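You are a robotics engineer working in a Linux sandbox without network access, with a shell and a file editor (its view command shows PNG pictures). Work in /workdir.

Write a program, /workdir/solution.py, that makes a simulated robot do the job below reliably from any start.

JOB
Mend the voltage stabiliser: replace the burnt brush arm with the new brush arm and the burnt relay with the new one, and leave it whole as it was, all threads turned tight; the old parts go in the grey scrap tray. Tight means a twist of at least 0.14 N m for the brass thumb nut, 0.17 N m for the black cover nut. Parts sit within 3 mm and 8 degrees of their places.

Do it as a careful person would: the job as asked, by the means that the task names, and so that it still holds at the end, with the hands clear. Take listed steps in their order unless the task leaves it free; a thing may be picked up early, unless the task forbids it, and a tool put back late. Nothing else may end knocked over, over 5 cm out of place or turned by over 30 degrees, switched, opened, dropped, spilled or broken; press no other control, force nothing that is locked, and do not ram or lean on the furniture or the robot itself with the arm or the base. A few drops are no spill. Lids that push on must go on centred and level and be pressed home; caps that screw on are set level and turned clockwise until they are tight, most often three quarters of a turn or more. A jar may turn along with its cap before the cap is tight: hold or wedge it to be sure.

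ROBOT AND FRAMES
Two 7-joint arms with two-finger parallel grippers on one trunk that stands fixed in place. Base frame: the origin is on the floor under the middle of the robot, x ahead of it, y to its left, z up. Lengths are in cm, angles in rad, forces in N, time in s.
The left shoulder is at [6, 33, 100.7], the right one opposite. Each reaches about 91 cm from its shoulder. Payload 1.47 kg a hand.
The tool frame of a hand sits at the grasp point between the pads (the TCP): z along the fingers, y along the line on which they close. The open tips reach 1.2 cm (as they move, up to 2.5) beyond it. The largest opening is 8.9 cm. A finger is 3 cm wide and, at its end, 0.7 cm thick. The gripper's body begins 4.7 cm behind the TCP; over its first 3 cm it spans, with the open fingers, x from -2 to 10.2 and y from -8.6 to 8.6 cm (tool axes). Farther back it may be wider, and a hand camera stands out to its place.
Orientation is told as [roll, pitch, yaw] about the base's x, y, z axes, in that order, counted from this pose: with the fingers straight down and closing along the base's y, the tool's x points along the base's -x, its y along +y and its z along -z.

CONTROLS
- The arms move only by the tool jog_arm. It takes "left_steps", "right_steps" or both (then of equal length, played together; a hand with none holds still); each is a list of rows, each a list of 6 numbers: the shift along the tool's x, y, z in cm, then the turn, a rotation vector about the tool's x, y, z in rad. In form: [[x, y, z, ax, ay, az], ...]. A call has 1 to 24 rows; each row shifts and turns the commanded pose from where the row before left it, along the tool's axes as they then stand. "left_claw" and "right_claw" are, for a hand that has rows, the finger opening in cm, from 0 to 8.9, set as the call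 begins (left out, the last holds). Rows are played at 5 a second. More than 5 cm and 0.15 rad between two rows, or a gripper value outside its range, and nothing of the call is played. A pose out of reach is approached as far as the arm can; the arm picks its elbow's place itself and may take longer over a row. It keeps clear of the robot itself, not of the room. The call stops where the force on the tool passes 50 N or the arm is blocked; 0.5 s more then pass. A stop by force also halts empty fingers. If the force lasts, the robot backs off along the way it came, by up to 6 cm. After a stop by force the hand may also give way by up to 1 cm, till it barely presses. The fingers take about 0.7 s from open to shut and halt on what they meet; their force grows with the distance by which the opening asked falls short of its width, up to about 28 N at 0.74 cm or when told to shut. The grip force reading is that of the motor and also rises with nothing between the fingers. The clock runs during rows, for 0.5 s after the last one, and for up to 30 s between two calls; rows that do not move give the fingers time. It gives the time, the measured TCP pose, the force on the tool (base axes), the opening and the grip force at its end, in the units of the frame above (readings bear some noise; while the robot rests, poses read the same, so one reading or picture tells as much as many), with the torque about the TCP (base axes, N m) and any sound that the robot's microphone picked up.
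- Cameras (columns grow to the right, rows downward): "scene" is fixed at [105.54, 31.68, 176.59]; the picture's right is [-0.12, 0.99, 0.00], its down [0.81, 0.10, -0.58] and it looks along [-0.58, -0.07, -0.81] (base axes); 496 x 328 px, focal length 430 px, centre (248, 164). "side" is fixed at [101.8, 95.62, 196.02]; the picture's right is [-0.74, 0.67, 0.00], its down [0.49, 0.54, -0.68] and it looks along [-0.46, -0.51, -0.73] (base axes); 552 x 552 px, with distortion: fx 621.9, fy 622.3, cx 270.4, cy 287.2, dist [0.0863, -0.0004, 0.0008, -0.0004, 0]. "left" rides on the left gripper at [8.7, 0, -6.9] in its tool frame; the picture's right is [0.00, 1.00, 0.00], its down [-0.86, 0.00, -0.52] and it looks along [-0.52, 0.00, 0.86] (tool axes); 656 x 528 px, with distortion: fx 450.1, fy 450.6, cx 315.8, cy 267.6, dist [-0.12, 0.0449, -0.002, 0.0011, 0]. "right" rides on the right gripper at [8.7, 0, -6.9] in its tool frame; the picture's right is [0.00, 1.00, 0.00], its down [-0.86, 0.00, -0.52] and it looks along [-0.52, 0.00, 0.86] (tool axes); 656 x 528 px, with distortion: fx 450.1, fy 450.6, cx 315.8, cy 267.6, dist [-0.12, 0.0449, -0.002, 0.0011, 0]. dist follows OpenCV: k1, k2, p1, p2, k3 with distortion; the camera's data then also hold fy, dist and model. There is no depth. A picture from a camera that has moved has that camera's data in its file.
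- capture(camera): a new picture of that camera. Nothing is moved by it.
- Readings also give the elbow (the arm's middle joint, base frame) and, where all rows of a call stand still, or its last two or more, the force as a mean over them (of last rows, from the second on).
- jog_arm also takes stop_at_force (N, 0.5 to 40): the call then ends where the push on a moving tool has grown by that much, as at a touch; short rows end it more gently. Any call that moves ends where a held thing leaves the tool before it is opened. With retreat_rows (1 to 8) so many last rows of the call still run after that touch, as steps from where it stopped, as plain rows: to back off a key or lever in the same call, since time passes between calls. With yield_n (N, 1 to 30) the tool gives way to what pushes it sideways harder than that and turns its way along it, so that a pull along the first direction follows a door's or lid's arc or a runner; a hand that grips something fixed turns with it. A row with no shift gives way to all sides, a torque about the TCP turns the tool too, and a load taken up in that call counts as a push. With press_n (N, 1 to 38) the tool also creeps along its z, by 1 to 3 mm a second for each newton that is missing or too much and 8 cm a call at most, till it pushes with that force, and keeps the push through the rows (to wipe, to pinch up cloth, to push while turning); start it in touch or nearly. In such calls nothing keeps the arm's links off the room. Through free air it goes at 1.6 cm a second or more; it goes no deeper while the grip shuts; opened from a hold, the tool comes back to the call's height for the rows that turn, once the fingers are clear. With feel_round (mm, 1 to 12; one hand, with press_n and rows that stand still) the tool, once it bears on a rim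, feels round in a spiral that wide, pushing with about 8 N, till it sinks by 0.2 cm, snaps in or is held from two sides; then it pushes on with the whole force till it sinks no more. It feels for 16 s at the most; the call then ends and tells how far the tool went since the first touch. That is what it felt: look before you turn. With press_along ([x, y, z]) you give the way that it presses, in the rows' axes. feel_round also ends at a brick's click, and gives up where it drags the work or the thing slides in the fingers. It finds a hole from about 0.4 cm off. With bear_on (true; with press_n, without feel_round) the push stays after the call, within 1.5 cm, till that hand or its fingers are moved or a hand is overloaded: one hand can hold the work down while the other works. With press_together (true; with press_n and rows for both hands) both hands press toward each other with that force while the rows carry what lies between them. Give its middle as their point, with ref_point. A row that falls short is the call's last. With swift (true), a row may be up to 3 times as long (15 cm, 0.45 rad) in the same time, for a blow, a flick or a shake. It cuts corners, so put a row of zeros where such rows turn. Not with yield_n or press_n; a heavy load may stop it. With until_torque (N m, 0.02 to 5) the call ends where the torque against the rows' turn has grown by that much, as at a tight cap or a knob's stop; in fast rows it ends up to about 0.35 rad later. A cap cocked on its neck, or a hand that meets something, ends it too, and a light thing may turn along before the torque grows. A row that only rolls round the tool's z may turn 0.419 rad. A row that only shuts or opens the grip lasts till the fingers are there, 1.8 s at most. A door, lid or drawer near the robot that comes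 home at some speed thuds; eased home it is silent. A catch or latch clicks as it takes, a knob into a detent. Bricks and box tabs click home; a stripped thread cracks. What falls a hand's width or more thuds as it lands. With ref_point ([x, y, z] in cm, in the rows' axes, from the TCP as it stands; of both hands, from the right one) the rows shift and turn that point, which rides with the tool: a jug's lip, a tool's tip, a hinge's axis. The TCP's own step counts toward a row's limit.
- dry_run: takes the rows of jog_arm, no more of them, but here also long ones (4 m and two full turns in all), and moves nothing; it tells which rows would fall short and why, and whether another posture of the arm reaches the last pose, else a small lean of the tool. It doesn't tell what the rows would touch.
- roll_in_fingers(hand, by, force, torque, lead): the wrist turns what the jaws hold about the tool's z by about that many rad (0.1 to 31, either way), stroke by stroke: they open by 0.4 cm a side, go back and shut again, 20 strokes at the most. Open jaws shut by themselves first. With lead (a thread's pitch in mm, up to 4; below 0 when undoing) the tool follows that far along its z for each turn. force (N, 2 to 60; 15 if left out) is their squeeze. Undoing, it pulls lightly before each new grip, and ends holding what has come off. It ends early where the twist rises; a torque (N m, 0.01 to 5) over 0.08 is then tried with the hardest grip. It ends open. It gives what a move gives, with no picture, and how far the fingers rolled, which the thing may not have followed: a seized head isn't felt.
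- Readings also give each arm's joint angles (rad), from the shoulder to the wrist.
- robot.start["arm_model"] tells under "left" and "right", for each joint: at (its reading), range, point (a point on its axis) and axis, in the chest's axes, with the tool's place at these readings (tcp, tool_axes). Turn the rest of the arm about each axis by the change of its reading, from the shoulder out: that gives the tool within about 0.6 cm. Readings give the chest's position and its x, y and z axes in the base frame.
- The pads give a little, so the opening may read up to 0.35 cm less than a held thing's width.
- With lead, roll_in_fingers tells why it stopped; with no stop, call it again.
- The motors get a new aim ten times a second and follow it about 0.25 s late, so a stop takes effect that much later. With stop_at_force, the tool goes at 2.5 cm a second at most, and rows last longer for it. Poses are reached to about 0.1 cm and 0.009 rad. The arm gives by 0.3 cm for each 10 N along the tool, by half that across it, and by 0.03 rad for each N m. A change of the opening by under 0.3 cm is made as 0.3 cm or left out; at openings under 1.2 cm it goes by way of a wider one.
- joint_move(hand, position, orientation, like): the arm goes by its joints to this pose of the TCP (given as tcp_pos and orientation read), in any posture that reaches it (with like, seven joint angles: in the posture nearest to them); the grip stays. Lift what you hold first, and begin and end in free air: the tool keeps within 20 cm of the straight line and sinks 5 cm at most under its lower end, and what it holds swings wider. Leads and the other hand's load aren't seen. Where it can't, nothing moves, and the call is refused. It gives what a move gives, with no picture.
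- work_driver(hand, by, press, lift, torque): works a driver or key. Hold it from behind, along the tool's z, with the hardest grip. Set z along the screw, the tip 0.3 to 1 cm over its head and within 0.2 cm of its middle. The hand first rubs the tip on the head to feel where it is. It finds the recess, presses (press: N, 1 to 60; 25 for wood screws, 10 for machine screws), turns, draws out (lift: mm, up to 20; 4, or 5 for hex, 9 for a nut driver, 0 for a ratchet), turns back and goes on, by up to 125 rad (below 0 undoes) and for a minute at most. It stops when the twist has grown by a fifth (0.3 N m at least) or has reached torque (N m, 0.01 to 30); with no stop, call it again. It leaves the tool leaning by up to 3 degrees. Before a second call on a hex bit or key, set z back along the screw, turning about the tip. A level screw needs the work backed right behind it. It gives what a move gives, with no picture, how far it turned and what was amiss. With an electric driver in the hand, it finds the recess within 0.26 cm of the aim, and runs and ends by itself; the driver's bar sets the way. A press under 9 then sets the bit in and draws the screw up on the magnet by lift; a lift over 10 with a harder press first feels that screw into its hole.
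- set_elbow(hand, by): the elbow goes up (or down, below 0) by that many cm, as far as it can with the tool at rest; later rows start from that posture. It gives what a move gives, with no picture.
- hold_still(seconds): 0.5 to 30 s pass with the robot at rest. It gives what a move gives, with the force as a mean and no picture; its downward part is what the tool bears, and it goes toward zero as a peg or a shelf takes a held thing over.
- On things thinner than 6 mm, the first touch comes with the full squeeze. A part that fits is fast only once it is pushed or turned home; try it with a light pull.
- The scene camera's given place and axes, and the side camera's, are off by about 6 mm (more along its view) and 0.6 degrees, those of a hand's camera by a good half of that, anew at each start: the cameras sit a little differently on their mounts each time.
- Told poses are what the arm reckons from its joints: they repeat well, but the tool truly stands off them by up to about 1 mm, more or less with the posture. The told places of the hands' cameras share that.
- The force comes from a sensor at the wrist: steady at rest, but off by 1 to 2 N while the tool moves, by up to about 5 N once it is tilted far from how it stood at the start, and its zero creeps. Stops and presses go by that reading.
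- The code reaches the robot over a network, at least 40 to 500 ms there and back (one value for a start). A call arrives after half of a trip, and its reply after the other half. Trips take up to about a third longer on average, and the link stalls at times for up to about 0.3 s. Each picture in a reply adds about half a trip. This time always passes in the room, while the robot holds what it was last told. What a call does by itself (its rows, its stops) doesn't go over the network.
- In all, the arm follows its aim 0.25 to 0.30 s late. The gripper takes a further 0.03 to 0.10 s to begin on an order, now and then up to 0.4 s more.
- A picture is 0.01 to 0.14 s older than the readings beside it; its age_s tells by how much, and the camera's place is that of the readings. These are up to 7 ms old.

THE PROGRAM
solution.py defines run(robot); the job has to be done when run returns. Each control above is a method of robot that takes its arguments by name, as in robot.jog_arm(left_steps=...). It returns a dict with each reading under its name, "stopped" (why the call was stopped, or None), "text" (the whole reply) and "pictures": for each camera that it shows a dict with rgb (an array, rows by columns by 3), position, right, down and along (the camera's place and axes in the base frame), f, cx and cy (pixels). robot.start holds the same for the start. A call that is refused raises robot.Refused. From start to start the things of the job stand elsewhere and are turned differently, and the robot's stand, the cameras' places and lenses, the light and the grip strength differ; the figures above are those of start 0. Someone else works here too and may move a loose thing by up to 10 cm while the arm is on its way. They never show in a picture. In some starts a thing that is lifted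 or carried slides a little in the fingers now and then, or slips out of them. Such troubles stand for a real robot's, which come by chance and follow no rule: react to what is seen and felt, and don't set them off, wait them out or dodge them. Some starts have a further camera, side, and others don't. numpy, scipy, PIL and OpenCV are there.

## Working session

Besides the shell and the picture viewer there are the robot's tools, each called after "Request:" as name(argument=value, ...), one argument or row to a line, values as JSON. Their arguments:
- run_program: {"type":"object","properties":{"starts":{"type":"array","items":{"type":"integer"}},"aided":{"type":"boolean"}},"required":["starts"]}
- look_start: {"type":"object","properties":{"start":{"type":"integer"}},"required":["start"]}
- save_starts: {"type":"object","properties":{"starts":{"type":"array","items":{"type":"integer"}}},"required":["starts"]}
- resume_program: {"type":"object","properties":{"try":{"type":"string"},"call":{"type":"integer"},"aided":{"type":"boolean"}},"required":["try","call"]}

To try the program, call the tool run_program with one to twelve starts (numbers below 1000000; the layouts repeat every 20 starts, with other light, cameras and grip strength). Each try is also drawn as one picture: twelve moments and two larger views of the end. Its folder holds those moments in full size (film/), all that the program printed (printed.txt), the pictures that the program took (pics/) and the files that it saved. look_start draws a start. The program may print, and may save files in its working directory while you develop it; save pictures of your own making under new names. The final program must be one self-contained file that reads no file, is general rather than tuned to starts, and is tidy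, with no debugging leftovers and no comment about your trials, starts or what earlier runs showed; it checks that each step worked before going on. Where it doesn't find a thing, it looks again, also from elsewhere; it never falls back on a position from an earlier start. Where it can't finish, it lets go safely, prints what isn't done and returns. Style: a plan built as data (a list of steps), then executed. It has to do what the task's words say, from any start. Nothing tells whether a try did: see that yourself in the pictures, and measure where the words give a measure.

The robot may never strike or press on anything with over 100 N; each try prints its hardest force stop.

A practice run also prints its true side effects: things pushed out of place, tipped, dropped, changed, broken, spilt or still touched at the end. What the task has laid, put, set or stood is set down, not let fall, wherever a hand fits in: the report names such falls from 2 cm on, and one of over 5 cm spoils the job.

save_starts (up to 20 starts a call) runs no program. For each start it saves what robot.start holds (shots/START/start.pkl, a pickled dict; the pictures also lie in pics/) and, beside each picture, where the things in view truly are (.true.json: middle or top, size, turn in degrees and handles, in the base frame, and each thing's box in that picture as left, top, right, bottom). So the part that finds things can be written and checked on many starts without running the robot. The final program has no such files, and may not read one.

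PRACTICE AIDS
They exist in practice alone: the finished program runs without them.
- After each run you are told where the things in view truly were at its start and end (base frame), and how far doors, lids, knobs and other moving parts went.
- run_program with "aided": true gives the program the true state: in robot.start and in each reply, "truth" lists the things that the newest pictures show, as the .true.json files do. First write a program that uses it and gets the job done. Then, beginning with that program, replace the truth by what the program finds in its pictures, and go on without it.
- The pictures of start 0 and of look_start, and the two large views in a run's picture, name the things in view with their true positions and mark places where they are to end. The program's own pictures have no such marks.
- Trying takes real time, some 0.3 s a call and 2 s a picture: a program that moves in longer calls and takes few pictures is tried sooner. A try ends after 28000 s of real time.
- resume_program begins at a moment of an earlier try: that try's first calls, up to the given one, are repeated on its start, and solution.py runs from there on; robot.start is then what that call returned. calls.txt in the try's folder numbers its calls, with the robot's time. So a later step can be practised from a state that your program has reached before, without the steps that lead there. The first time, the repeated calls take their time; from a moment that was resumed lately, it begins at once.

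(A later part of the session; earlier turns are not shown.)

```bash
cd /workdir && sed -n 1,480p solution.py
```

```text
"""Mends the voltage stabiliser: a new brush arm and a new relay, the burnt ones in the scrap tray.

The left hand does the work and measures everything by fitting edge models to the pictures of its
camera. The right hand holds the chassis down while the relay is pulled, and fetches parts that have
fallen out of the left one's reach. Lengths are in cm.
"""
from collections import namedtuple
from functools import lru_cache, partial
from itertools import islice

import cv2
import numpy as np
from scipy.ndimage import gaussian_filter, gaussian_filter1d, median_filter
from scipy.spatial.transform import Rotation


class Trouble(Exception):
    """A step did not go as planned."""


class NoGrip(Trouble):
    """A part lies where no hand fits in."""

    def __init__(self, part):
        super().__init__(f"there is no way to grip the {part}")
        self.part = part


# ---------------------------------------------------------------- frames and kinematics

UP = np.array([0.0, 0.0, 1.0])
DOWN = np.diag([-1.0, 1.0, -1.0])  # the tool's axes with the fingers straight down
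WRIST = 24.7  # how far the wrist lies behind the TCP


def rot(v):
    """The rotation matrix of a rotation vector."""
    return cv2.Rodrigues(np.asarray(v, float))[0]


def rotvec(R):
    return Rotation.from_matrix(R).as_rotvec()


def rot_z(a):
    c, s = np.cos(a), np.sin(a)
    return np.array([[c, -s, 0], [s, c, 0], [0, 0, 1.0]])


def wrap(a, period=2 * np.pi):
    return (a + period / 2) % period - period / 2


def length(v):
    return float(np.linalg.norm(v))


def unit(v):
    return np.asarray(v, float) / length(v)


class Pose:
    """A rigid frame: its origin p and its axes R."""

    def __init__(self, p, R=None):
        self.p = np.array(p, float)
        self.R = np.eye(3) if R is None else np.array(R, float)

    def __matmul__(self, other):
        if isinstance(other, Pose):
            return Pose(self @ other.p, self.R @ other.R)
        return np.asarray(other, float) @ self.R.T + self.p

    def inverse(self):
        return Pose(-self.R.T @ self.p, self.R.T)

    def shifted(self, by):
        return Pose(self.p + by, self.R)

    def raised(self, by):
        return self.shifted([0, 0, by])

    def at_height(self, z):
        return self.raised(z - self.p[2])

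    def turned(self, yaw):
        """The frame after a turn about the vertical through its origin."""
        return Pose(self.p, rot_z(yaw) @ self.R)

    def nudged(self, step):
        """The frame after a shift and a turn along its own axes."""
        return Pose(self @ step[:3], self.R @ rot(step[3:]))

    def away(self, other):
        """The level distance to another frame."""
        return length((self.p - other.p)[:2])

    @property
    def yaw(self):
        return np.arctan2(self.R[1, 0], self.R[0, 0])

    @property
    def tilt(self):
        return np.arccos(np.clip(self.R[2, 2], -1, 1))


def upright(x, y, z, yaw=0.0):
    return Pose([x, y, z], rot_z(yaw))


def pointing_down(x, y, z, yaw=0.0):
    """A tool pose with the fingers straight down; its camera looks towards `yaw`."""
    return Pose([x, y, z], rot_z(yaw) @ DOWN)


def leaning(bearing, tilt, roll=0.0):
    """Tool axes with the fingers tilted out of the vertical towards a bearing."""
    return rot_z(bearing) @ rot([0, -tilt, 0]) @ DOWN @ rot_z(roll)


class Linkage:
    """Kinematics of one arm, from the robot's own arm model."""

    def __init__(self, model, chest):
        self.at = np.array(model["at"])
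        self.limits = np.array(model["range"])
        self.points = np.array(model["point"]) + chest
        self.axes = np.array(model["axis"])
        self.axes /= np.linalg.norm(self.axes, axis=1)[:, None]
        self.tcp = np.array(model["tcp"]) + chest
        self.tool = np.array(model["tool_axes"]).T
        self.shoulder = self.points[0]
        self.sign = np.sign(self.axes[0, 2])

    def forward(self, q):
        R, t, points, axes = np.eye(3), np.zeros(3), [], []
        for p, a, d in zip(self.points, self.axes, np.asarray(q) - self.at):
            points.append(R @ p + t)
            axes.append(R @ a)
            step = rot(a * d)
            t = t + R @ (p - step @ p)
            R = R @ step
        return R @ self.tcp + t, R @ self.tool, np.array(points), np.array(axes)

    def bearing(self, p):
        return np.arctan2(p[1] - self.shoulder[1], p[0] - self.shoulder[0])

    def solve(self, pose):
        """Joint angles for a pose with the elbow up, or None where there are none."""
        p, R = pose.p, pose.R
        bearing = self.bearing(p - WRIST * R[:, 2])
        lean = np.arctan2(R[:, 2] @ rot_z(bearing)[:, 0], -R[2, 2])
        q = np.array([self.sign * bearing, 0.3, 0, 1.9, 0, 1.1 - lean, 0])
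        _, now, _, axes = self.forward(q)
        q[6] = np.arctan2(np.cross(now[:, 0], R[:, 0]) @ axes[6], now[:, 0] @ R[:, 0])
        free = [0, 1, 3, 4, 5, 6]
        for _ in range(40):
            at, now, points, axes = self.forward(q)
            error = np.r_[(p - at) / 30, cv2.Rodrigues(R @ now.T)[0].ravel()]
            if np.abs(error).max() < 5e-4:
                q[6] = wrap(q[6])
                return q
            J = np.c_[np.cross(axes, at - points) / 30, axes][free].T
            q[free] += np.clip(np.linalg.solve(J.T @ J + 1e-4 * np.eye(6), J.T @ error), -0.4, 0.4)
            q[3] = np.clip(q[3], 0.5, 3.1)
        return None

    def ease(self, pose, bent=False):
        """How far the joints stay from their limits, and the elbow from straight; below 0: out of reach.

        With `bent` the wrist too has to stay off straight, beyond which it may flip.
        """
        q = self.solve(pose)
        if q is None:
            return -1.0
        return min((q - self.limits[:, 0]).min(), (self.limits[:, 1] - q).min(), q[3] - 0.5, q[5] if bent else np.inf)


# ---------------------------------------------------------------- pictures


def ramp(value, low, high):
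    return np.clip((value - low) / (high - low), 0, 1)


def cue_picture(name, rgb):
    """How much each pixel looks like a material, from 0 to 1."""
    r, g, b = cv2.split(rgb)
    total = r + g + b
    warm, yellow = (r - g) / (total + 40), (g - b) / (total + 40)
    if name == "red":
        return ramp(warm - 1.5 * np.maximum(yellow, 0), 0.02, 0.2)
    if name == "green":
        return ramp(np.minimum(-warm, yellow + 0.05), 0.03, 0.12)
    if name == "yellow":
        return ramp(np.minimum(yellow, 2 * warm + 0.16), 0.08, 0.16)
    if name == "brass":
        return np.maximum(cue_picture("yellow", rgb), ramp(g / g.max(), 0.93, 0.99) * ramp(yellow, 0.0, 0.03))
    if name == "brown":
        tint = warm + yellow
        ground = cv2.resize(median_filter(tint[::8, ::8], 25), tint.shape[::-1])
        return ramp(tint - np.clip(ground, -0.02, 0.08), 0.03, 0.11) * ramp(tint, 0.29, 0.24)
    if name == "cool":
        return ramp(warm + yellow, 0.06, 0.0) * ramp(-warm, 0.1, 0.05)
    if name == "white":
        return ramp(total, 180, 360) * ramp(np.abs(warm), 0.06, 0.03) * ramp(np.abs(yellow - 0.015), 0.06, 0.035)
    if name == "soot":
        return ramp(yellow, 0.04, 0.018) * ramp(warm, -0.005, 0.02) * ramp(warm, 0.14, 0.09) * ramp(total, 600, 350)
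    if name == "wood":
        return ramp(warm + yellow, 0.02, 0.05) * ramp(warm, 0.2, 0.15) * ramp(total, 420, 340)
    raise KeyError(name)


def block(x, y, z, gap=np.inf):
    """Points on a box that is given by its three ranges: its corners, and more if they are too far apart."""
    lines = [np.linspace(r[0], r[-1], max(len(r), int(np.ptp(r) / gap) + 2)) for r in (x, y, z)]
    points = np.stack(np.meshgrid(*lines, indexing="ij"), -1).reshape(-1, 3)
    return points[((points == points[0]) | (points == points[-1])).any(1)]


def drum(x, y, z, radius, count=16):
    """Points on the rims of an upright cylinder."""
    a = np.arange(count) * 2 * np.pi / count
    return np.array([[x + radius * np.cos(t), y + radius * np.sin(t), h] for t in a for h in z])


def tip_reach(opening):
    """How far the finger tips stand beyond the TCP."""
    return float(np.interp(opening, [0, 1.3, 2.3, 3.5, 5, 7, 8.9], [2.5, 2.55, 2.56, 2.5, 2.33, 1.9, 1.25]))


def finger_blocks(opening, side):
    """Convex bodies, in tool axes, that enclose one finger and its link."""
    tip, inner = tip_reach(opening), opening / 2
    pad = block((-1.6, 1.6), side * (inner + np.array([-0.03, 0.8])), (tip + 0.1, tip - 4.2))
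    back = block((-1.6, 1.6), side * (inner + np.array([0.3, 1.5])), (tip - 1.2, tip - 4.2))
    joint = block((-1.9, 1.9), side * (inner + np.array([0.3, 2.3])), (tip - 3.3, tip - 4.2))
    link = block((-1.9, 1.9), side * (inner + np.array([0.3, 4.6])), (-4.7,))
    return pad, back, np.r_[joint, link]


class View:
    """One picture with its camera; `mount` corrects the camera's told place, and `gain` its colours."""

    def __init__(self, picture, mount=None, gain=1.0):
        self.rgb = np.minimum(np.asarray(picture["rgb"]) * gain, 255.0 * np.min(gain)).astype(np.float32)
        u, _, vt = np.linalg.svd(np.array([picture[k] for k in ("right", "down", "along")], float).T)
        self.told = Pose(picture["position"], u @ vt)
        self.focal = np.array([picture["f"], picture.get("fy", picture["f"])])
        self.centre = np.array([picture["cx"], picture["cy"]])
        self.dist = np.array(picture.get("dist", np.zeros(5)), float)
        self.mount = np.zeros(6) if mount is None else mount
        self.tool = None
        self.cues = {}
        self.clear = np.zeros(self.rgb.shape[:2], np.uint8)
        self.clear[3:-3, 3:-3] = 1

    @property
    def camera(self):
        return self.told.nudged(self.mount)

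    def hide(self, corners):
        """Leaves out the part of the picture that a convex body covers."""
        cv2.fillConvexPoly(self.clear, cv2.convexHull(self.project(corners).astype(np.int32)), 0)
        return self

    def hide_fingers(self, tool, opening):
        self.tool = tool
        for side in (-1, 1):
            for corners in finger_blocks(opening, side):
                self.hide(tool @ corners)
        return self

    def project(self, points, camera=None):
        camera = camera or self.camera
        local = (points - camera.p) @ camera.R
        depth = np.maximum(local[..., 2], 0.5)
        x, y = np.clip(local[..., 0] / depth, -1.3, 1.3), np.clip(local[..., 1] / depth, -1.3, 1.3)
        k1, k2, p1, p2, k3 = self.dist
        r2 = x * x + y * y
        gain = 1 + r2 * (k1 + r2 * (k2 + r2 * k3))
        bent = [x * gain + 2 * p1 * x * y + p2 * (r2 + 2 * x * x),
                y * gain + 2 * p2 * x * y + p1 * (r2 + 2 * y * y)]
        return np.stack(bent, -1) * self.focal + self.centre

    def cue(self, name):
        """The picture of a material; "-name" gives its opposite."""
        if name not in self.cues:
            self.cues[name] = (1 - self.cue(name[1:]) if name[0] == "-"
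                               else cue_picture(name, cv2.GaussianBlur(self.rgb, (0, 0), 0.8)))
        return self.cues[name]

    @staticmethod
    def sample(picture, pixels):
        grid = pixels.reshape(-1, 2).astype(np.float32)
        grid = np.pad(grid, ((0, 1024 - len(grid) % 1024), (0, 0))).reshape(-1, 1024, 2)
        values = cv2.remap(picture, grid, None, cv2.INTER_LINEAR, borderMode=cv2.BORDER_REPLICATE)
        values = values.reshape(-1, *picture.shape[2:])[:pixels.size // 2]
        return values.reshape(pixels.shape[:-1] + picture.shape[2:])

    def sees(self, pixels):
        return self.sample(self.clear, pixels) > 0

    def materials(self, cues, pixels):
        """For each sample (the last axis but one), how much its pixel looks like its material."""
        values = np.zeros(pixels.shape[:-1])
        for cue in set(cues) - {""}:
            values[..., cues == cue] = self.sample(self.cue(cue), pixels[..., cues == cue, :])
        return values


# ---------------------------------------------------------------- edge models


class Samples:
    """Points on a thing, each with a tangent, the side that is outside, and a material.

    On an edge, the material is the one that lies inside ("": any contrast). A sample counts only
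    while both its `facing` directions face the camera, and never behind one of the `solids`.
    """

    def __init__(self, *pieces, solids=()):
        self.pieces, self.solids = pieces, solids
        self.points, self.tangents, self.outward, self.facing, self.cue = (
            np.concatenate(column) for column in zip(*pieces))

    def shown(self, view, pose, shifts=np.zeros(3)):
        eye = pose.inverse() @ view.camera.p
        eyes = eye - shifts @ pose.R
        shown = True
        for facing in self.facing.swapaxes(0, 1):
            shown = shown & (eyes @ facing.T >= np.sum(self.points * facing, 1))
        for corners in self.solids:
            ends = (corners[[0, -1], None] - self.points) / (eye - self.points + 1e-9)
            enters, leaves = ends.min(0).max(1), ends.max(0).min(1)
            shown &= (enters > leaves) | (enters < 0.01)
        return shown


def spots(cue, points, facing=0.0, also=0.0, tangent=0.0, outward=0.0):
    points = np.array(points, float)

    def each(v):
        return np.broadcast_to(np.array(v, float), points.shape)

    return (points, each(tangent), each(outward), np.stack([each(facing), each(also)], 1),
            np.array([cue] * len(points), object))


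def line(a, b, gap):
    """Points between two ends, and their direction."""
    a, b = np.array(a, float), np.array(b, float)
    span = length(b - a)
    margin = min(0.12 / span, 0.2)
    return a + np.linspace(margin, 1 - margin, max(3, int(span / gap)))[:, None] * (b - a), (b - a) / span


def spokes(count, offset=0.5):
    """Level unit vectors all round."""
    a = (np.arange(count) + offset) * 2 * np.pi / count
    return np.c_[np.cos(a), np.sin(a), 0 * a]


def edge(a, b, outward, cue="", facing=0.0, gap=0.2):
    points, tangent = line(a, b, gap)
    return spots(cue, points, facing, 0.0, tangent, outward)


def rectangle(x, y, z, cue="", facing=0, gap=0.2, corner=0.0):
    """A level rectangle; with `facing` 1 only its near sides count, with -1 its far sides."""
    (x0, x1), (y0, y1) = x, y
    sides = [((x0 + corner, y0), (x1 - corner, y0), (0, -1, 0)), ((x0 + corner, y1), (x1 - corner, y1), (0, 1, 0)),
             ((x0, y0 + corner), (x0, y1 - corner), (-1, 0, 0)), ((x1, y0 + corner), (x1, y1 - corner), (1, 0, 0))]
    return [edge((*a, z), (*b, z), out, cue, facing * np.array(out), gap) for a, b, out in sides]


def circle(x, y, z, radius, cue="", facing=0, count=32):
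    """A level circle; with `facing` 1 only its near half counts, with -1 its far half."""
    out = spokes(count)
    return spots(cue, [x, y, z] + radius * out, facing * out, 0.0, np.cross(UP, out), out)


def on_face(normal, *pieces):
    """The same samples, counting only while a face is turned towards the camera."""
    return [(p, t, o, np.stack([f[:, 0], np.broadcast_to(normal, p.shape)], 1), c) for p, t, o, f, c in pieces]


def ridge(points, tangent, one, other, cue, sharp=True):
    """Samples where two faces meet: an outline while only one is in view, and a crease while both are."""
    pieces = [spots(cue, points, s * one, -s * other, tangent, one + other) for s in (1, -1)]
    return pieces + [spots("", points, one, other, tangent, one + other)] * sharp


def box_ridges(ranges, cue, gap):
    pieces, axes = [], np.eye(3)
    for along, i, j in ((0, 1, 2), (1, 2, 0), (2, 0, 1)):
        for a, b in ((0, 0), (0, 1), (1, 0), (1, 1)):
            ends = [ranges[i][a] * axes[i] + ranges[j][b] * axes[j] + t * axes[along] for t in ranges[along]]
            pieces += ridge(*line(*ends, gap), (2 * a - 1) * axes[i], (2 * b - 1) * axes[j], cue)
    return pieces


def drum_ridges(radius, foot, top, cue, count):
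    out = spokes(count)
    pieces = ridge(radius * out + foot * UP, np.cross(UP, out), -UP, out, cue)
    pieces += ridge(radius * out + top * UP, np.cross(UP, out), UP, out, cue)
    for z in line(foot * UP, top * UP, 5.0 / count)[0]:
        pieces += ridge(radius * out + z, UP, spokes(count, 0), spokes(count, 1), cue, False)
    return pieces


def halo(pieces, inside, outside):
    """Marks of a material just inside the outline that some ridges make, and of its absence outside."""
    marks = []
    for points, tangents, outward, facing, cue in pieces:
        if cue[0]:
            outward = outward / np.linalg.norm(outward, axis=1)[:, None]
            marks += [(points - inside * outward, tangents, outward, facing, cue),
                      (points + outside * outward, tangents, outward, facing, "-" + cue)]
    return marks


def trace(view, edges, pose, reach):
    """Looks across each visible edge sample for the edge in the picture.

    Gives the samples' indices, the pixels found, the normals and the edges' strengths.
    """
    pixels = view.project(pose @ edges.points)
    index = np.flatnonzero(edges.shown(view, pose) & view.sees(pixels))
    if not len(index):
        return index, np.zeros((0, 2)), np.zeros((0, 2)), np.zeros(0)
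    points, pixels, cues = edges.points[index], pixels[index], edges.cue[index]
    along = view.project(pose @ (points + 0.05 * edges.tangents[index])) - pixels
    along /= np.linalg.norm(along, axis=1)[:, None] + 1e-9
    normals = along[:, ::-1] * [1, -1]
    outside = view.project(pose @ (points + 0.05 * edges.outward[index])) - pixels
    normals *= np.where(np.sum(normals * outside, 1) < 0, -1, 1)[:, None]
    offsets = np.arange(-reach - 2, reach + 2.01, 0.5)
    grid = pixels[:, None] + offsets[:, None] * normals[:, None]
    colours = sum(view.sample(view.rgb, grid + k * along[:, None]) for k in (-1.3, 0, 1.3)) / 3
    colours = gaussian_filter1d(colours, 1.2, axis=1)
    slope = np.linalg.norm(colours[:, 2:] - colours[:, :-2], axis=2)
    strength = slope / (np.linalg.norm(colours[:, 1:-1], axis=2) + 60)
    material = np.pad(view.materials(cues, grid.swapaxes(0, 1)).T, ((0, 0), (3, 3)), mode="edge")
    merit = np.minimum(strength, 0.1) + 0.1 * strength
    merit *= np.clip(0.25 + 1.5 * (material[:, :-8] - material[:, 8:]), 0, 1)
    peak = np.zeros_like(slope, bool)
    peak[:, 1:-1] = (slope[:, 1:-1] > slope[:, :-2]) & (slope[:, 1:-1] >= slope[:, 2:])
    inner = offsets[1:-1]
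    merit *= peak * (np.abs(inner) <= reach) * view.sees(grid[:, 1:-1]) / (1 + (inner / reach) ** 2)
    best = np.clip(merit.argmax(1), 1, len(inner) - 2)
    rows = np.arange(len(index))
    before, top, after = (slope[rows, best + k] for k in (-1, 0, 1))
    shift = inner[best] + 0.25 * np.clip((before - after) / np.minimum(before - 2 * top + after, -1e-6), -1, 1)
    weight = ramp(strength[rows, best], 0.008, 0.04) * (merit[rows, best] > 0)
    return index, pixels + shift[:, None] * normals, normals, weight


def fit(views, edges, pose, free=(0, 1, 5), reaches=(8, 5, 3, 2), axes=None, calibrate=False):
    """Moves an edge model onto the edges in the views.

    `free` lists the shifts (0 to 2) and turns (3 to 5) that may change, along the base's axes or
    the given ones. With `calibrate` the views' camera mount is corrected along with it.
    Gives the pose, how well edges support it (from 0 to 1, mostly by its least certain direction),
    and the share of the samples that is visible.
    """
    free = list(free)
    axes = np.eye(3) if axes is None else axes
    count = len(free) + 6 * calibrate
    scale = np.where(np.r_[free, np.arange(6 * calibrate)] < 3, 1.0, 0.1)

    def moved(x):
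        step = np.zeros(6)
        step[free] = x[:len(free)]
        return Pose(pose.p + axes @ step[:3], rot(axes @ step[3:]) @ pose.R)

    def misses(x):
        thing, gaps = moved(x), []
        for view, (index, found, normals, _) in zip(views, traces):
            camera = view.told.nudged(view.mount + (x[-6:] if calibrate else 0))
```

```bash
cd /workdir && sed -n 481,960p solution.py
```

```text
            gaps.append(np.sum(normals * (view.project(thing @ edges.points[index], camera) - found), 1))
        return np.concatenate(gaps)

    for reach in reaches:
        traces = [trace(view, edges, pose, reach) for view in views]
        strength = np.concatenate([t[3] for t in traces])
        if strength.sum() < 6:
            return pose, 0.0, 0.0
        base = misses(np.zeros(count))
        J = np.array([(misses(step) - base) / 1e-3 for step in np.diag(scale) * 1e-3]).T
        x = np.zeros(count)
        for spread in np.geomspace(reach, max(0.5, reach / 6), 6):
            weight = strength / (1 + ((base + J @ x) / spread) ** 2) ** 2
            x = -np.linalg.solve(J.T @ (J * weight[:, None]) + 2.0 * np.eye(count), J.T @ (weight * base))
        pose = moved(x * scale)
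        if calibrate:
            views[0].mount += (x * scale)[-6:]
    hits = np.minimum(2 * strength, 1) * (np.abs(base + J @ x) < 1.2)
    J = J[:, [k for k, axis in enumerate(free) if k < 2 or axis == 5]]
    total = J.T @ J
    total += 0.01 * np.diag(np.diag(total)) + 1e-6 * np.eye(len(total))
    total[:2, :2] += 0.004 * np.trace(total[:2, :2]) * np.eye(2)
    weakest = np.linalg.eigvals(np.linalg.solve(total, J.T @ (J * hits[:, None]))).real.min()
    visible = len(hits) / sum(edges.shown(view, pose).sum() for view in views)
    return pose, 0.7 * weakest + 0.3 * hits.mean(), visible


def support(views, edges, pose):
    """How many of a model's samples lie on an edge in the views, less a little for each one that does not."""
    total = 0.0
    for view in views:
        index, found, normals, strength = trace(view, edges, pose, 2)
        misses = np.sum(normals * (view.project(pose @ edges.points[index]) - found), 1)
        total += np.sum(np.minimum(2 * strength, 1) * (np.abs(misses) < 1.5) - 0.35)
    return total


def likeness(view, marks, pose, shifts=np.zeros((1, 3)), seen=0.0):
    """How well the materials match a thing at a pose and at shifts of it, from -1 to 1."""
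    shown = marks.shown(view, pose, shifts)
    used = shown.any(0)
    shown, cues = shown[:, used], marks.cue[used]
    pixels = view.project(pose @ marks.points[used] + shifts[:, None])
    counted = view.sees(pixels) & shown
    values = (2 * view.materials(cues, pixels) - 1) * counted
    scores = [(values[:, g].sum(1) + 0.2) / (np.maximum(counted[:, g].sum(1), seen * shown[:, g].sum(1)) + 0.5)
              for g in (cues == cue for cue in sorted(set(cues)))]
    return (np.mean(scores, 0) + np.min(scores, 0)) / 2


def best_two(values):
    """The mean of the two highest values along the first axis: a thing may be hidden in the other views."""
    return np.sort(values, 0)[-2:].mean(0)


def search(views, shape, places, turns, keep):
    """The likeliest poses of a thing, with its origin at one of the places and turned in one of the ways."""
    found = []
    for pose in turns:
        score = best_two([likeness(view, shape.marks, pose, places, 0.8) for view in views])
        found += [(score[k], pose.shifted(places[k])) for k in np.argsort(-score)[:max(8, 60 // len(turns))]]
    chosen = []
    for score, pose in sorted(found, key=lambda f: -f[0]):
        if score > 0 and all(pose.away(c) > shape.size / 4 or length(rotvec(c.R.T @ pose.R)) > 0.3 for c in chosen):
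            chosen.append(pose)
        if len(chosen) == keep:
            break
    return chosen


def headings(shape, pose):
    """A pose turned about the vertical in small steps, as far as that makes the thing look different."""
    period = shape.period if abs(pose.R[2, 2]) > 0.99 else 2 * np.pi
    return [pose.turned(yaw) for yaw in np.arange(0, max(period, 0.1) - 0.01, np.pi / 18)]


def ends_swapped(shape, pose, axis=UP):
    """A thing after half a turn about an axis through its middle."""
    R = rot(np.pi * axis) @ pose.R
    return Pose(pose @ shape.middle - R @ shape.middle, R)


def flips(shape, pose):
    """A pose, and the three others in which a box fills the same space."""
    return [pose] + [ends_swapped(shape, pose, axis) for axis in pose.R.T]


def match(views, shape, starts, free=(0, 1, 5), slack=0.3, seen=0.3, axes=None, alike=(-0.6, 0.2)):
    """The best fit from some starting poses that are off by about `slack`, with its grade from 0 to 1.

    The grade drops where less than the share `seen` of the thing is in the pictures, and over the
    range `alike` of its likeness.
    """
    best = (None, 0.0)
    for start in starts:
        spins = shape.period == 0 and abs(start.R[2, 2]) > 0.9
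        reach = np.clip(slack * views[0].focal[0] / length(views[0].camera.p - start.p), 3, 24)
        pose, share, visible = fit(views, shape.edges, start, [axis for axis in free if axis != 5 or not spins],
                                   np.geomspace(reach, 2, 5).round(), axes)
        looks = best_two([likeness(view, shape.marks, pose)[0] for view in views])
        grade = share * min(visible / seen, 1) * ramp(looks, *alike)
        if grade > best[1] and abs(pose.p[2] - start.p[2]) < max(1.5 * slack, 1):
            best = (pose, grade)
    return best


def around(pose, by):
    """A pose and four others beside it."""
    return [pose.shifted([x, y, 0]) for x, y in ((0, 0), (by, 0), (-by, 0), (0, by), (0, -by))]


def lattice(span, step, heights=(0.0,)):
    steps = np.arange(-int(span / step), int(span / step) + 1) * step
    return np.stack(np.meshgrid(steps, steps, heights), -1).reshape(-1, 3)


NEARBY = lattice(0.8, 0.4, (-0.5, 0, 0.5))


def spot(view, shape, seed, span, free=(0, 1, 5), vacant=None):
    """The best fit of a thing that stands like a seed and within a span of it, at a place that is `vacant`."""
    shifts = lattice(span, shape.size / 9)
    shifts = shifts[view.sees(view.project(seed.p + shifts)) | (np.linalg.norm(shifts, axis=1) < 2 * shape.size)]
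    if vacant:
        shifts = shifts[vacant(seed.p + shifts)]
    starts = search([view], shape, shifts, headings(shape, seed), 6) if len(shifts) else []
    starts += [ends_swapped(shape, start) for start in starts[:3] if shape.period > np.pi]
    pose, _ = match([view], shape, starts, free, shape.size / 6, 0.7, alike=(-0.2, 0.5))
    starts = around(pose, shape.size / 12) if pose else []
    return match([view], shape, starts, free, shape.size / 12, 0.7, alike=(-0.2, 0.5))


def patches(views, cue, places, radius):
    """How much the views show a patch of a material, and of about a radius, at each of some places."""
    scores = []
    for view in views:
        pixels = view.project(places)
        blur = radius * view.focal[0] / length(view.camera.p - places.mean(0))
        near, far = (gaussian_filter(view.cue(cue)[::2, ::2], share * blur) for share in (0.5, 2))
        scores.append(view.sample(near - 0.8 * far, pixels / 2) * view.sees(pixels))
    return best_two(scores)


def blobs(views, shape, places, keep=10):
    """Places close around those of some places at which a small part may lie."""
    score, chosen = patches(views, shape.cue, places, 0.5), []
    while len(chosen) < keep and score.max() > 0.08:
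        chosen.append(places[score.argmax()])
        score[np.linalg.norm(places - chosen[-1], axis=1) < 1.6] = 0
    return (np.reshape(chosen, (-1, 1, 3)) + NEARBY).reshape(-1, 3)


def hunt(views, shape, places):
    """The best fit of a part that lies on any of its sides, with its middle at one of the places."""
    starts = []
    for R in shape.rests if len(places) else ():
        turns = [Pose(-pose.R @ shape.middle, pose.R) for pose in headings(shape, Pose(0 * UP, R))]
        starts += search(views, shape, places, turns, max(20 // len(shape.rests), 2))
    pose, _ = match(views, shape, starts, range(6), max(shape.size / 6, 0.45), 0.6, alike=(-0.2, 0.5))
    return refit(views, shape, pose) if pose else (None, 0.0)


def refit(views, shape, pose):
    """The best fit near a pose, with the part's ends and faces also tried the other way round."""
    best = partial(match, views, shape, free=range(6), seen=0.6, alike=(-0.2, 0.5))
    if shape.period:
        fits = [best(around(start, 0.2)) for start in flips(shape, pose)]
        return max(fits, key=lambda m: m[1] * max(support(views, shape.edges, m[0]), 1) if m[0] else -np.inf)
    fits = [best(around(start, 0.2) + [start.shifted(0.3 * s * start.R[:, 2]) for s in (1, -1)])
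            for start in flips(shape, pose)[:2]]
    return max(fits, key=lambda m: support(views, shape.edges, m[0]) if m[0] else -np.inf)


def lettering(view, face, pose):
    """The fine print on a grid of points that covers a thing's top; None if the view does not show it."""
    pixels = view.project(pose @ face)
    if unit(pose.inverse() @ view.camera.p - face.mean((0, 1)))[2] < 0.25 or view.sees(pixels).mean() < 0.9:
        return None
    grey = view.sample(view.rgb, pixels).sum(2) + 30
    return cv2.GaussianBlur(grey, (0, 0), 1) / cv2.GaussianBlur(grey, (0, 0), 5) - 1


def right_way_round(views, shape, pose, face, label):
    """Of the poses in which a plain box looks the same, the one in which its top shows a known label."""
    def agreement(candidate):
        prints = [p for p in (lettering(view, face, candidate) for view in views) if p is not None]
        return max((cv2.matchTemplate(p, label[4:-4, 4:-4], cv2.TM_CCOEFF_NORMED).max() for p in prints), default=0.2)

    return max(flips(shape, pose), key=agreement)


def finger_gain(view):
    """The gain for each colour that brings the fingers in a hand's view to a neutral dark grey."""
    fingers = cv2.erode(1 - view.clear, np.ones((35, 35), np.uint8)) > 0
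    pixels = view.rgb[fingers]
    return 39 / pixels[pixels.sum(1) <= np.percentile(pixels.sum(1), 70)].mean(0)


def room_view(picture):
    """A view of a fixed camera, balanced on the floor and walls."""
    pixels = np.asarray(picture["rgb"], float).reshape(-1, 3)
    grey = pixels[(np.ptp(pixels, axis=1) < 0.2 * pixels.max(1)) & (pixels.max(1) > np.median(pixels.max(1)))]
    return View(picture, gain=[166, 166, 176] / grey.mean(0) if len(grey) else 1.0)


# ---------------------------------------------------------------- the things of the job


class Shape:
    """The model of a thing. Its frame lies at its foot, with x along its long side.

    `solids` are convex sets of points that enclose it; of a part, the first is the one to be held.
    `size` is its radius, `cue` its material, and it looks the same after a turn by `period` (0: after any).
    `rests` are the ways in which a part may come to lie, and `aim` is where it is best held.
    """

    def __init__(self, edges, marks, solids, size, period, cue="", rests=(np.eye(3),), aim=None):
        self.edges, self.marks, self.solids, self.size, self.period = edges, marks, solids, size, period
        self.cue, self.rests = cue, rests
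        self.points = np.concatenate(solids)
        self.low, self.high = solids[0].min(0), solids[0].max(0)
        self.middle = (self.low + self.high) / 2
        self.aim = self.middle if aim is None else np.array(aim, float)


WALL_TOP, COVER_TOP, STUD_TOP = 8.8, 9.0, 10.2
HUB = (-2.6, 0.4)  # the middle of the coil, on the chassis
PITCH, COLLAR = 0.1, 0.4  # of the nuts
ON_SIDE, ON_END, ON_TOP = rot([np.pi / 2, 0, 0]), rot([0, np.pi / 2, 0]), rot([np.pi, 0, 0])


def nut_shape(radius, neck, height, cue):
    """A knurled drum on a narrower collar."""
    top = on_face(UP, circle(0, 0, height, 0.27, count=16))
    underside = on_face(-UP, circle(0, 0, 0, 0.27, count=16), circle(0, 0, 0, neck, count=20))
    return Shape(Samples(*drum_ridges(radius, COLLAR, height, cue, 32), *top, *underside),
                 Samples(*halo(drum_ridges(radius, COLLAR, height, cue, 10), 0.35, 0.5)),
                 [np.r_[drum(0, 0, (COLLAR, height), radius), drum(0, 0, (0,), neck)]],
                 1.8, 0, cue, (np.eye(3), ON_SIDE, ON_TOP, rot([0.72, 0, 0])))


def arm_shape(cue):
    body = (-0.9, 4), (-0.8, 0.8), (0, 1)
    top = on_face(UP, *rectangle((2.1, 3.8), (-0.3, 0.3), 1.02, "yellow", gap=0.12),
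                  circle(0, 0, 1, 0.27, count=12), circle(1.2, 0, 1, 0.21, count=12))
    underside = on_face(-UP, circle(0, 0, 0, 0.27, count=12), circle(1.2, 0, 0, 0.21, count=12))
    strip = [spots(look, [(x, 0, z) for x in (2.4, 3, 3.5)], face)
             for look, z, face in (("brass", 1, UP), ("-brass", 0, -UP))]
    return Shape(Samples(*box_ridges(body, cue, 0.2), *top, *underside),
                 Samples(*halo(box_ridges(body, cue, 1.2), 0.3, 0.6), *strip),
                 [block(*body, 1), block((3, 3.7), (-0.3, 0.3), (-0.6, 0))], 2.5, 2 * np.pi, cue,
                 (np.eye(3), ON_TOP, ON_SIDE, ON_SIDE.T, ON_END.T), (0.7, 0, 0.5))


def relay_shape(cue):
    body = (-1.4, 1.4), (-1.05, 1.05), (0, 3.3)
    return Shape(Samples(*box_ridges(body, cue, 0.17)), Samples(*halo(box_ridges(body, cue, 1), 0.35, 0.6)),
                 [block(*body, 1), block((-0.75, 0.75), (-0.3, 0.3), (-0.8, 0))], 2.4, np.pi, cue,
                 (np.eye(3), ON_SIDE, ON_END))


def tray_shape(half_x, half_y, height, cue):
    x, y = np.array([-half_x, half_x]), np.array([-half_y, half_y])
    edges = Samples(*rectangle(x, y, height, cue, -1, 0.3, 1), *rectangle(x, y, 0.1, "", 1, 0.6, 1),
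                    *rectangle(x + [0.3, -0.3], y + [0.3, -0.3], height, "", 1, 0.6, 1))
    marks = Samples(*rectangle(x * 0.82, y * 0.82, height / 2, cue, gap=3),
                    *[piece for other in ("-" + cue, "wood") for z, facing in ((height, -1), (0, 1))
                      for piece in rectangle(x * 1.18, y * 1.18, z, other, facing, 3)])
    rims = [block(x, s * (half_y - np.array([0, 0.7])), (0, height)) for s in (1, -1)]
    rims += [block(s * (half_x - np.array([0, 0.7])), y, (0, height)) for s in (1, -1)]
    return Shape(edges, marks, [block(x, y, (0, 0.35)), *rims], 8.5, np.pi)


def cover_shape():
    x, y = (-8.55, 8.55), (-6.1, 6.1)
    skirts = [edge((8.55 * e, *a), (8.55 * e, *b), out, "red", (e, 0, 0), 0.6) for e in (1, -1)
              for a, b, out in (((-6.1, 0.8), (6.1, 0.8), (0, 0, -1)), ((-6.1, 1), (-6.1, 8.5), (0, -1, 0)),
                                ((6.1, 1), (6.1, 8.5), (0, 1, 0)))]
    edges = Samples(*rectangle(x, y, COVER_TOP, "red", -1, 0.3, 0.3),
                    *rectangle(x, y, COVER_TOP, "", 1, 0.4, 0.3), *skirts)
    marks = Samples(*rectangle((-7.4, 7.4), (-5, 5), COVER_TOP, "red", gap=3),
                    *[spots("red", [(8.55 * e, -5, 2), (8.55 * e, 5, 2)], (e, 0, 0)) for e in (1, -1)],
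                    spots("cool", [(-2.5, 0, 12), (0, 0, 12), (2.5, 0, 12)]),
                    *rectangle((-9.7, 9.7), (-7.2, 7.2), COVER_TOP, "-red", -1, 3),
                    spots("-red", [(a, b, COVER_TOP) for a in (-6, 0, 6) for b in (-7.2, 7.2)]))
    solids = [block((-4.2, 4.2), (-0.7, 0.7), (9.8, 12), 2), block(x, y, (WALL_TOP, COVER_TOP), 2),
              *[block((8.55 * e,), y, (0.8, COVER_TOP), 2) for e in (1, -1)]]
    slants = [rot(tilt * axis) for tilt in (0.25, 0.5, 0.8) for axis in spokes(8, 0)[:4]]
    return Shape(edges, marks, solids, 7.0, np.pi, "red", (np.eye(3), *slants))


def chassis_shape():
    x, sides = (-8.2, 8.2), ((-6, -5.7), (5.7, 6))
    walls = [block(x, y, (0, WALL_TOP)) for y in sides]
    screens = walls + [block((-5.8, 0.6), (-2.8, 3.6), (0, 4.9))]
    rims = [piece for y in sides for piece in rectangle(x, y, WALL_TOP, "white", gap=0.7)]
    ends = [edge((8.19 * e, *a), (8.19 * e, *b), (e, 0, 0), "white", (-e, 0, 0), 0.45) for e in (1, -1)
            for a, b in (((-5.7, 0.84), (5.7, 0.84)), ((-5.7, 1), (-5.7, WALL_TOP)), ((5.7, 1), (5.7, WALL_TOP)))]
    board = rectangle((2.2, 7.75), (-3.2, 2.8), 1.26, "green", gap=0.4)
    coil = [circle(*HUB, 5.01, 2.88, count=40), circle(*HUB, 5.53, 1.7, "", -1)]
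    marks = Samples(circle(*HUB, 5, 3.3, "brown", count=10),
                    spots("green", [(7.2, 2.2, 1.26), (5.5, 2.2, 1.26), (7.3, -2.8, 1.26)]),
                    spots("white", [(a, b, 7.5) for a in (-7, -3.5, 0, 3.5, 7) for b in (-5.69, 5.69)]),
                    *rectangle((-9.4, 9.4), (-7, 7), WALL_TOP, "-white", -1, 3), solids=screens)
    solids = [block(x, (-6, 6), (0, 0.85)), *walls, block((2.2, 7.75), (-3.2, 2.8), (0, 1.4)),
              block((3.2, 6.35), (-2, 0.4), (0, 3.3)), drum(3, 1.9, (0, 2.7), 0.45),
              drum(*HUB, (0, 5), 4.05, 24), drum(*HUB, (0, 5.55), 1.7), drum(*HUB, (0, 7.65), 0.25),
              *[drum(7 * s, 4 * s, (0, z), r) for s in (1, -1) for z, r in ((WALL_TOP, 0.5), (STUD_TOP, 0.25))]]
    return Shape(Samples(*rims, *ends, *board, *coil, solids=screens), marks, solids, 7.0, 2 * np.pi)


BLACK_NUT = nut_shape(1.17, 0.73, 1.6, "cool")
SHAPES = {"cover": cover_shape(), "chassis": chassis_shape(),
          "spares tray": tray_shape(5.5, 7, 1.6, "green"), "scrap tray": tray_shape(6.5, 5.5, 2.8, "cool"),
          "first cover nut": BLACK_NUT, "second cover nut": BLACK_NUT, "brass nut": nut_shape(1.08, 0.61, 1.5, "brass"),
          "burnt arm": arm_shape("soot"), "new arm": arm_shape("white"),
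          "burnt relay": relay_shape("brown"), "new relay": relay_shape("yellow")}

# Where the parts belong on the chassis, and how far above that they first meet a stud or the socket.
Seat = namedtuple("Seat", "pose entry")
ARM_SEAT, RELAY_SEAT = Seat(upright(*HUB, 5.6), 2.05), Seat(upright(4.8, -0.8, 3.3), 0.8)
SEATS = {"cover": Seat(upright(0, 0, 0), 1.4), "brass nut": Seat(upright(*HUB, 6.6), 1.05),
         "first cover nut": Seat(upright(7, 4, COVER_TOP), 1.2),
         "second cover nut": Seat(upright(-7, -4, COVER_TOP), 1.2),
         "burnt arm": ARM_SEAT, "new arm": ARM_SEAT, "burnt relay": RELAY_SEAT, "new relay": RELAY_SEAT}

RELAY_LID = np.stack(np.meshgrid(np.arange(-1.3, 1.31, 0.04), np.arange(-0.92, 0.93, 0.04), 3.3), -1)[:, :, 0]

# The blocks that the new parts stand on in their tray, in the parts' frames.
HOLDERS = {"new arm": block((-0.9, 2.7), (-1.05, 1.05), (-1, 0)),
           "new relay": block((-1.8, 1.8), (-1.25, 1.25), (-1.3, 0))}


# ---------------------------------------------------------------- a hand

STILL = [0.0] * 6
ARM_SPAN = 71.0  # from the shoulder to the wrist, with the elbow still bent
STROKE = 2.6  # how far the wrist rolls to either side
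GIVE = np.array([0.025, 0.025, 0.04])  # how far the arm gives for each newton
LENS = Pose([8.7, 0, -6.9], rot([0, -0.5433, 0]) @ rot_z(np.pi / 2))  # a hand's camera in the tool's frame


class Hand:
    """One arm with its gripper and its camera."""

    def __init__(self, robot, side):
        self.robot, self.side = robot, side
        self.linkage = Linkage(robot.start["arm_model"][side], np.array(robot.start["chest position"]))
        self.mount = np.zeros(6)
        self.offset = np.zeros(3)  # from the tool's reading to where the camera's place puts the tool
        self.load = 0.0  # the width of what it holds
        self.aim = None  # the commanded pose, while it bears on something
        self.rest = np.zeros(3)  # what the force reads in free air
        self.wary = False  # whether it has run into something, and now feels its way
        self.read(robot.start)
        self.gain = finger_gain(View(robot.start["pictures"][side]).hide_fingers(self.pose, self.opening))

    def read(self, reply):
        """Takes in a reply, and tells why its call was stopped, if it was."""
        own = {key[len(self.side) + 1:]: value for key, value in reply.items() if key.startswith(self.side + "_")}
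        axes = Rotation.from_euler("xyz", own["orientation"]).as_matrix() @ DOWN
        self.pose = Pose(own["tcp_pos"] + self.offset, axes)
        self.force = np.array(own.get("mean force", own["contact_force"]))
        self.opening = own["width"]
        self.joints = np.array(own["joint angles"])
        self.twist = self.linkage.sign * self.joints[6]
        self.swivel = max(abs(self.joints[2]), abs(self.joints[4]) - 1)  # how far it is out of its usual posture
        stopped = reply.get("stopped")
        if self.load and (self.opening < self.load - 0.5 or "left the tool" in (stopped or "")):
            raise Trouble("the part slipped from the fingers")
        return stopped

    def view(self):
        """A new picture, with the hand's own fingers left out."""
        view = View(self.robot.capture(camera=self.side)["pictures"][self.side], self.mount, self.gain)
        tool = view.told @ LENS.inverse()
        self.offset = self.offset + tool.p - self.pose.p
        self.pose = tool
        return view.hide_fingers(tool, self.opening)

    def overreach(self, pose):
        """By how much a pose lies beyond the arm's comfortable reach."""
        return length(pose @ [0, 0, -WRIST] - self.linkage.shoulder) - ARM_SPAN

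    def within_reach(self, pose):
        """The pose, drawn towards the shoulder as far as it has to be."""
        inward = -0.25 * rot_z(self.linkage.bearing(pose.p))[:, 0]
        for _ in range(200):
            if self.overreach(pose) > 0:
                pose = pose.shifted(inward)
        return pose

    def twist_at(self, pose):
        """How far the wrist is rolled, clockwise, at a pose whose fingers point about down."""
        return wrap(self.linkage.bearing(pose.p) - np.arctan2(-pose.R[0, 1], pose.R[1, 1]) + np.pi)

    def down_at(self, p, twist=0.0):
        """The pose with the fingers straight down and the wrist rolled by `twist`."""
        return pointing_down(*p, self.linkage.bearing(p) + np.pi - twist)

    def over(self, p, distance, twist=0.0):
        """The pose that points at a place from a distance, leaning outwards as far as it must to reach."""
        for tilt in np.radians(np.arange(0, 61, 5)):
            R = leaning(self.linkage.bearing(p), tilt, np.pi + twist)
            pose = Pose(p - distance * R[:, 2], R)
            if self.overreach(pose) <= 0:
                break
        return self.within_reach(pose)

    def jog(self, rows, claw=None, **options):
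        """Plays rows, and tells why they were stopped, if they were."""
        if claw is not None:
            options[self.side + "_claw"] = float(claw)
        rows = np.asarray(rows, float).tolist()
        for first in range(0, len(rows), 24):
            reply = self.robot.jog_arm(**{self.side + "_steps": rows[first:first + 24]}, **options)
            stopped = self.read(reply)
            if stopped or "out of reach" in reply["text"]:
                return stopped
        return None

    def way_to(self, goal, pace):
        """Poses along a straight line, with the wrist rolling the way for which it has room."""
        start = self.pose
        change = start.R.T @ goal.R
        roll = np.arctan2(change[1, 0] - change[0, 1], change[0, 0] + change[1, 1])
        if length(rotvec(change)) > 0.5:
            joints = self.linkage.solve(goal)
            twist = self.twist_at(goal) if joints is None else self.linkage.sign * joints[6]
            spin = twist - self.twist - wrap(self.linkage.bearing(goal.p) - self.linkage.bearing(start.p))
            roll = spin + wrap(roll - spin)
        swing = rotvec(change @ rot_z(-roll))
        count = int(max(length(goal.p - start.p) / pace, np.hypot(roll, length(swing)) / 0.14)) + 1
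        return [Pose(start.p + s * (goal.p - start.p), start.R @ rot(s * swing) @ rot_z(s * roll))
                for s in np.linspace(0, 1, count + 1)]

    def follow(self, way, claw=None, **options):
        steps = [a.inverse() @ b for a, b in zip(way, way[1:])]
        return self.jog([np.r_[step.p, rotvec(step.R)] for step in steps] + [STILL] * (not options), claw, **options)

    def arrive(self, way, claw=None):
        """Follows a way through free air, and makes up for a small miss of its end."""
        guard = {"stop_at_force": 14} if self.wary else {}
        stopped = self.follow(way, claw, **guard)
        if not stopped and 0.4 < length(way[-1].p - self.pose.p) < 3:
            stopped = self.follow(self.way_to(way[-1], 1.0), stop_at_force=14)
        if stopped or length(way[-1].p - self.pose.p) > 1.5 or length(rotvec(way[-1].R.T @ self.pose.R)) > 0.3:
            self.wary = True
            raise Trouble(f"the {self.side} hand did not get through")

    def move(self, goal, claw=None, pace=3.0):
        self.arrive(self.way_to(goal, pace), claw)

    def swing(self, goal, like=None):
        """Goes to a pose by the joints, ending in a posture like a given one, or else with the elbow up."""
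        joints = self.linkage.solve(goal) if like is None else like
        if joints is None:
            raise Trouble(f"the {self.side} hand cannot reach its place")
        orientation = Rotation.from_matrix(goal.R @ DOWN).as_euler("xyz")
        if self.read(self.robot.joint_move(hand=self.side, position=(goal.p - self.offset).tolist(),
                                           orientation=orientation.tolist(), like=joints.tolist())):
            raise Trouble(f"the {self.side} hand did not get through")

    def feel(self, goal, force=3.0, pace=0.12):
        """Goes straight towards a pose until it meets something, and tells whether it did."""
        return self.follow(self.way_to(goal, pace), stop_at_force=force) is not None

    def settle(self, goal):
        """Works off what is left of the way to a pose."""
        for gain in (1.0, 0.7, 0.6):
            step = self.pose.inverse() @ goal
            turn = rotvec(step.R)
            if length(step.p) > 0.07 or length(turn) > 0.007:
                self.jog([gain * np.r_[step.p, turn]])

    def claw(self, opening):
        self.jog([STILL], opening)

    def rise(self, by):
        """A row that goes straight up."""
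```

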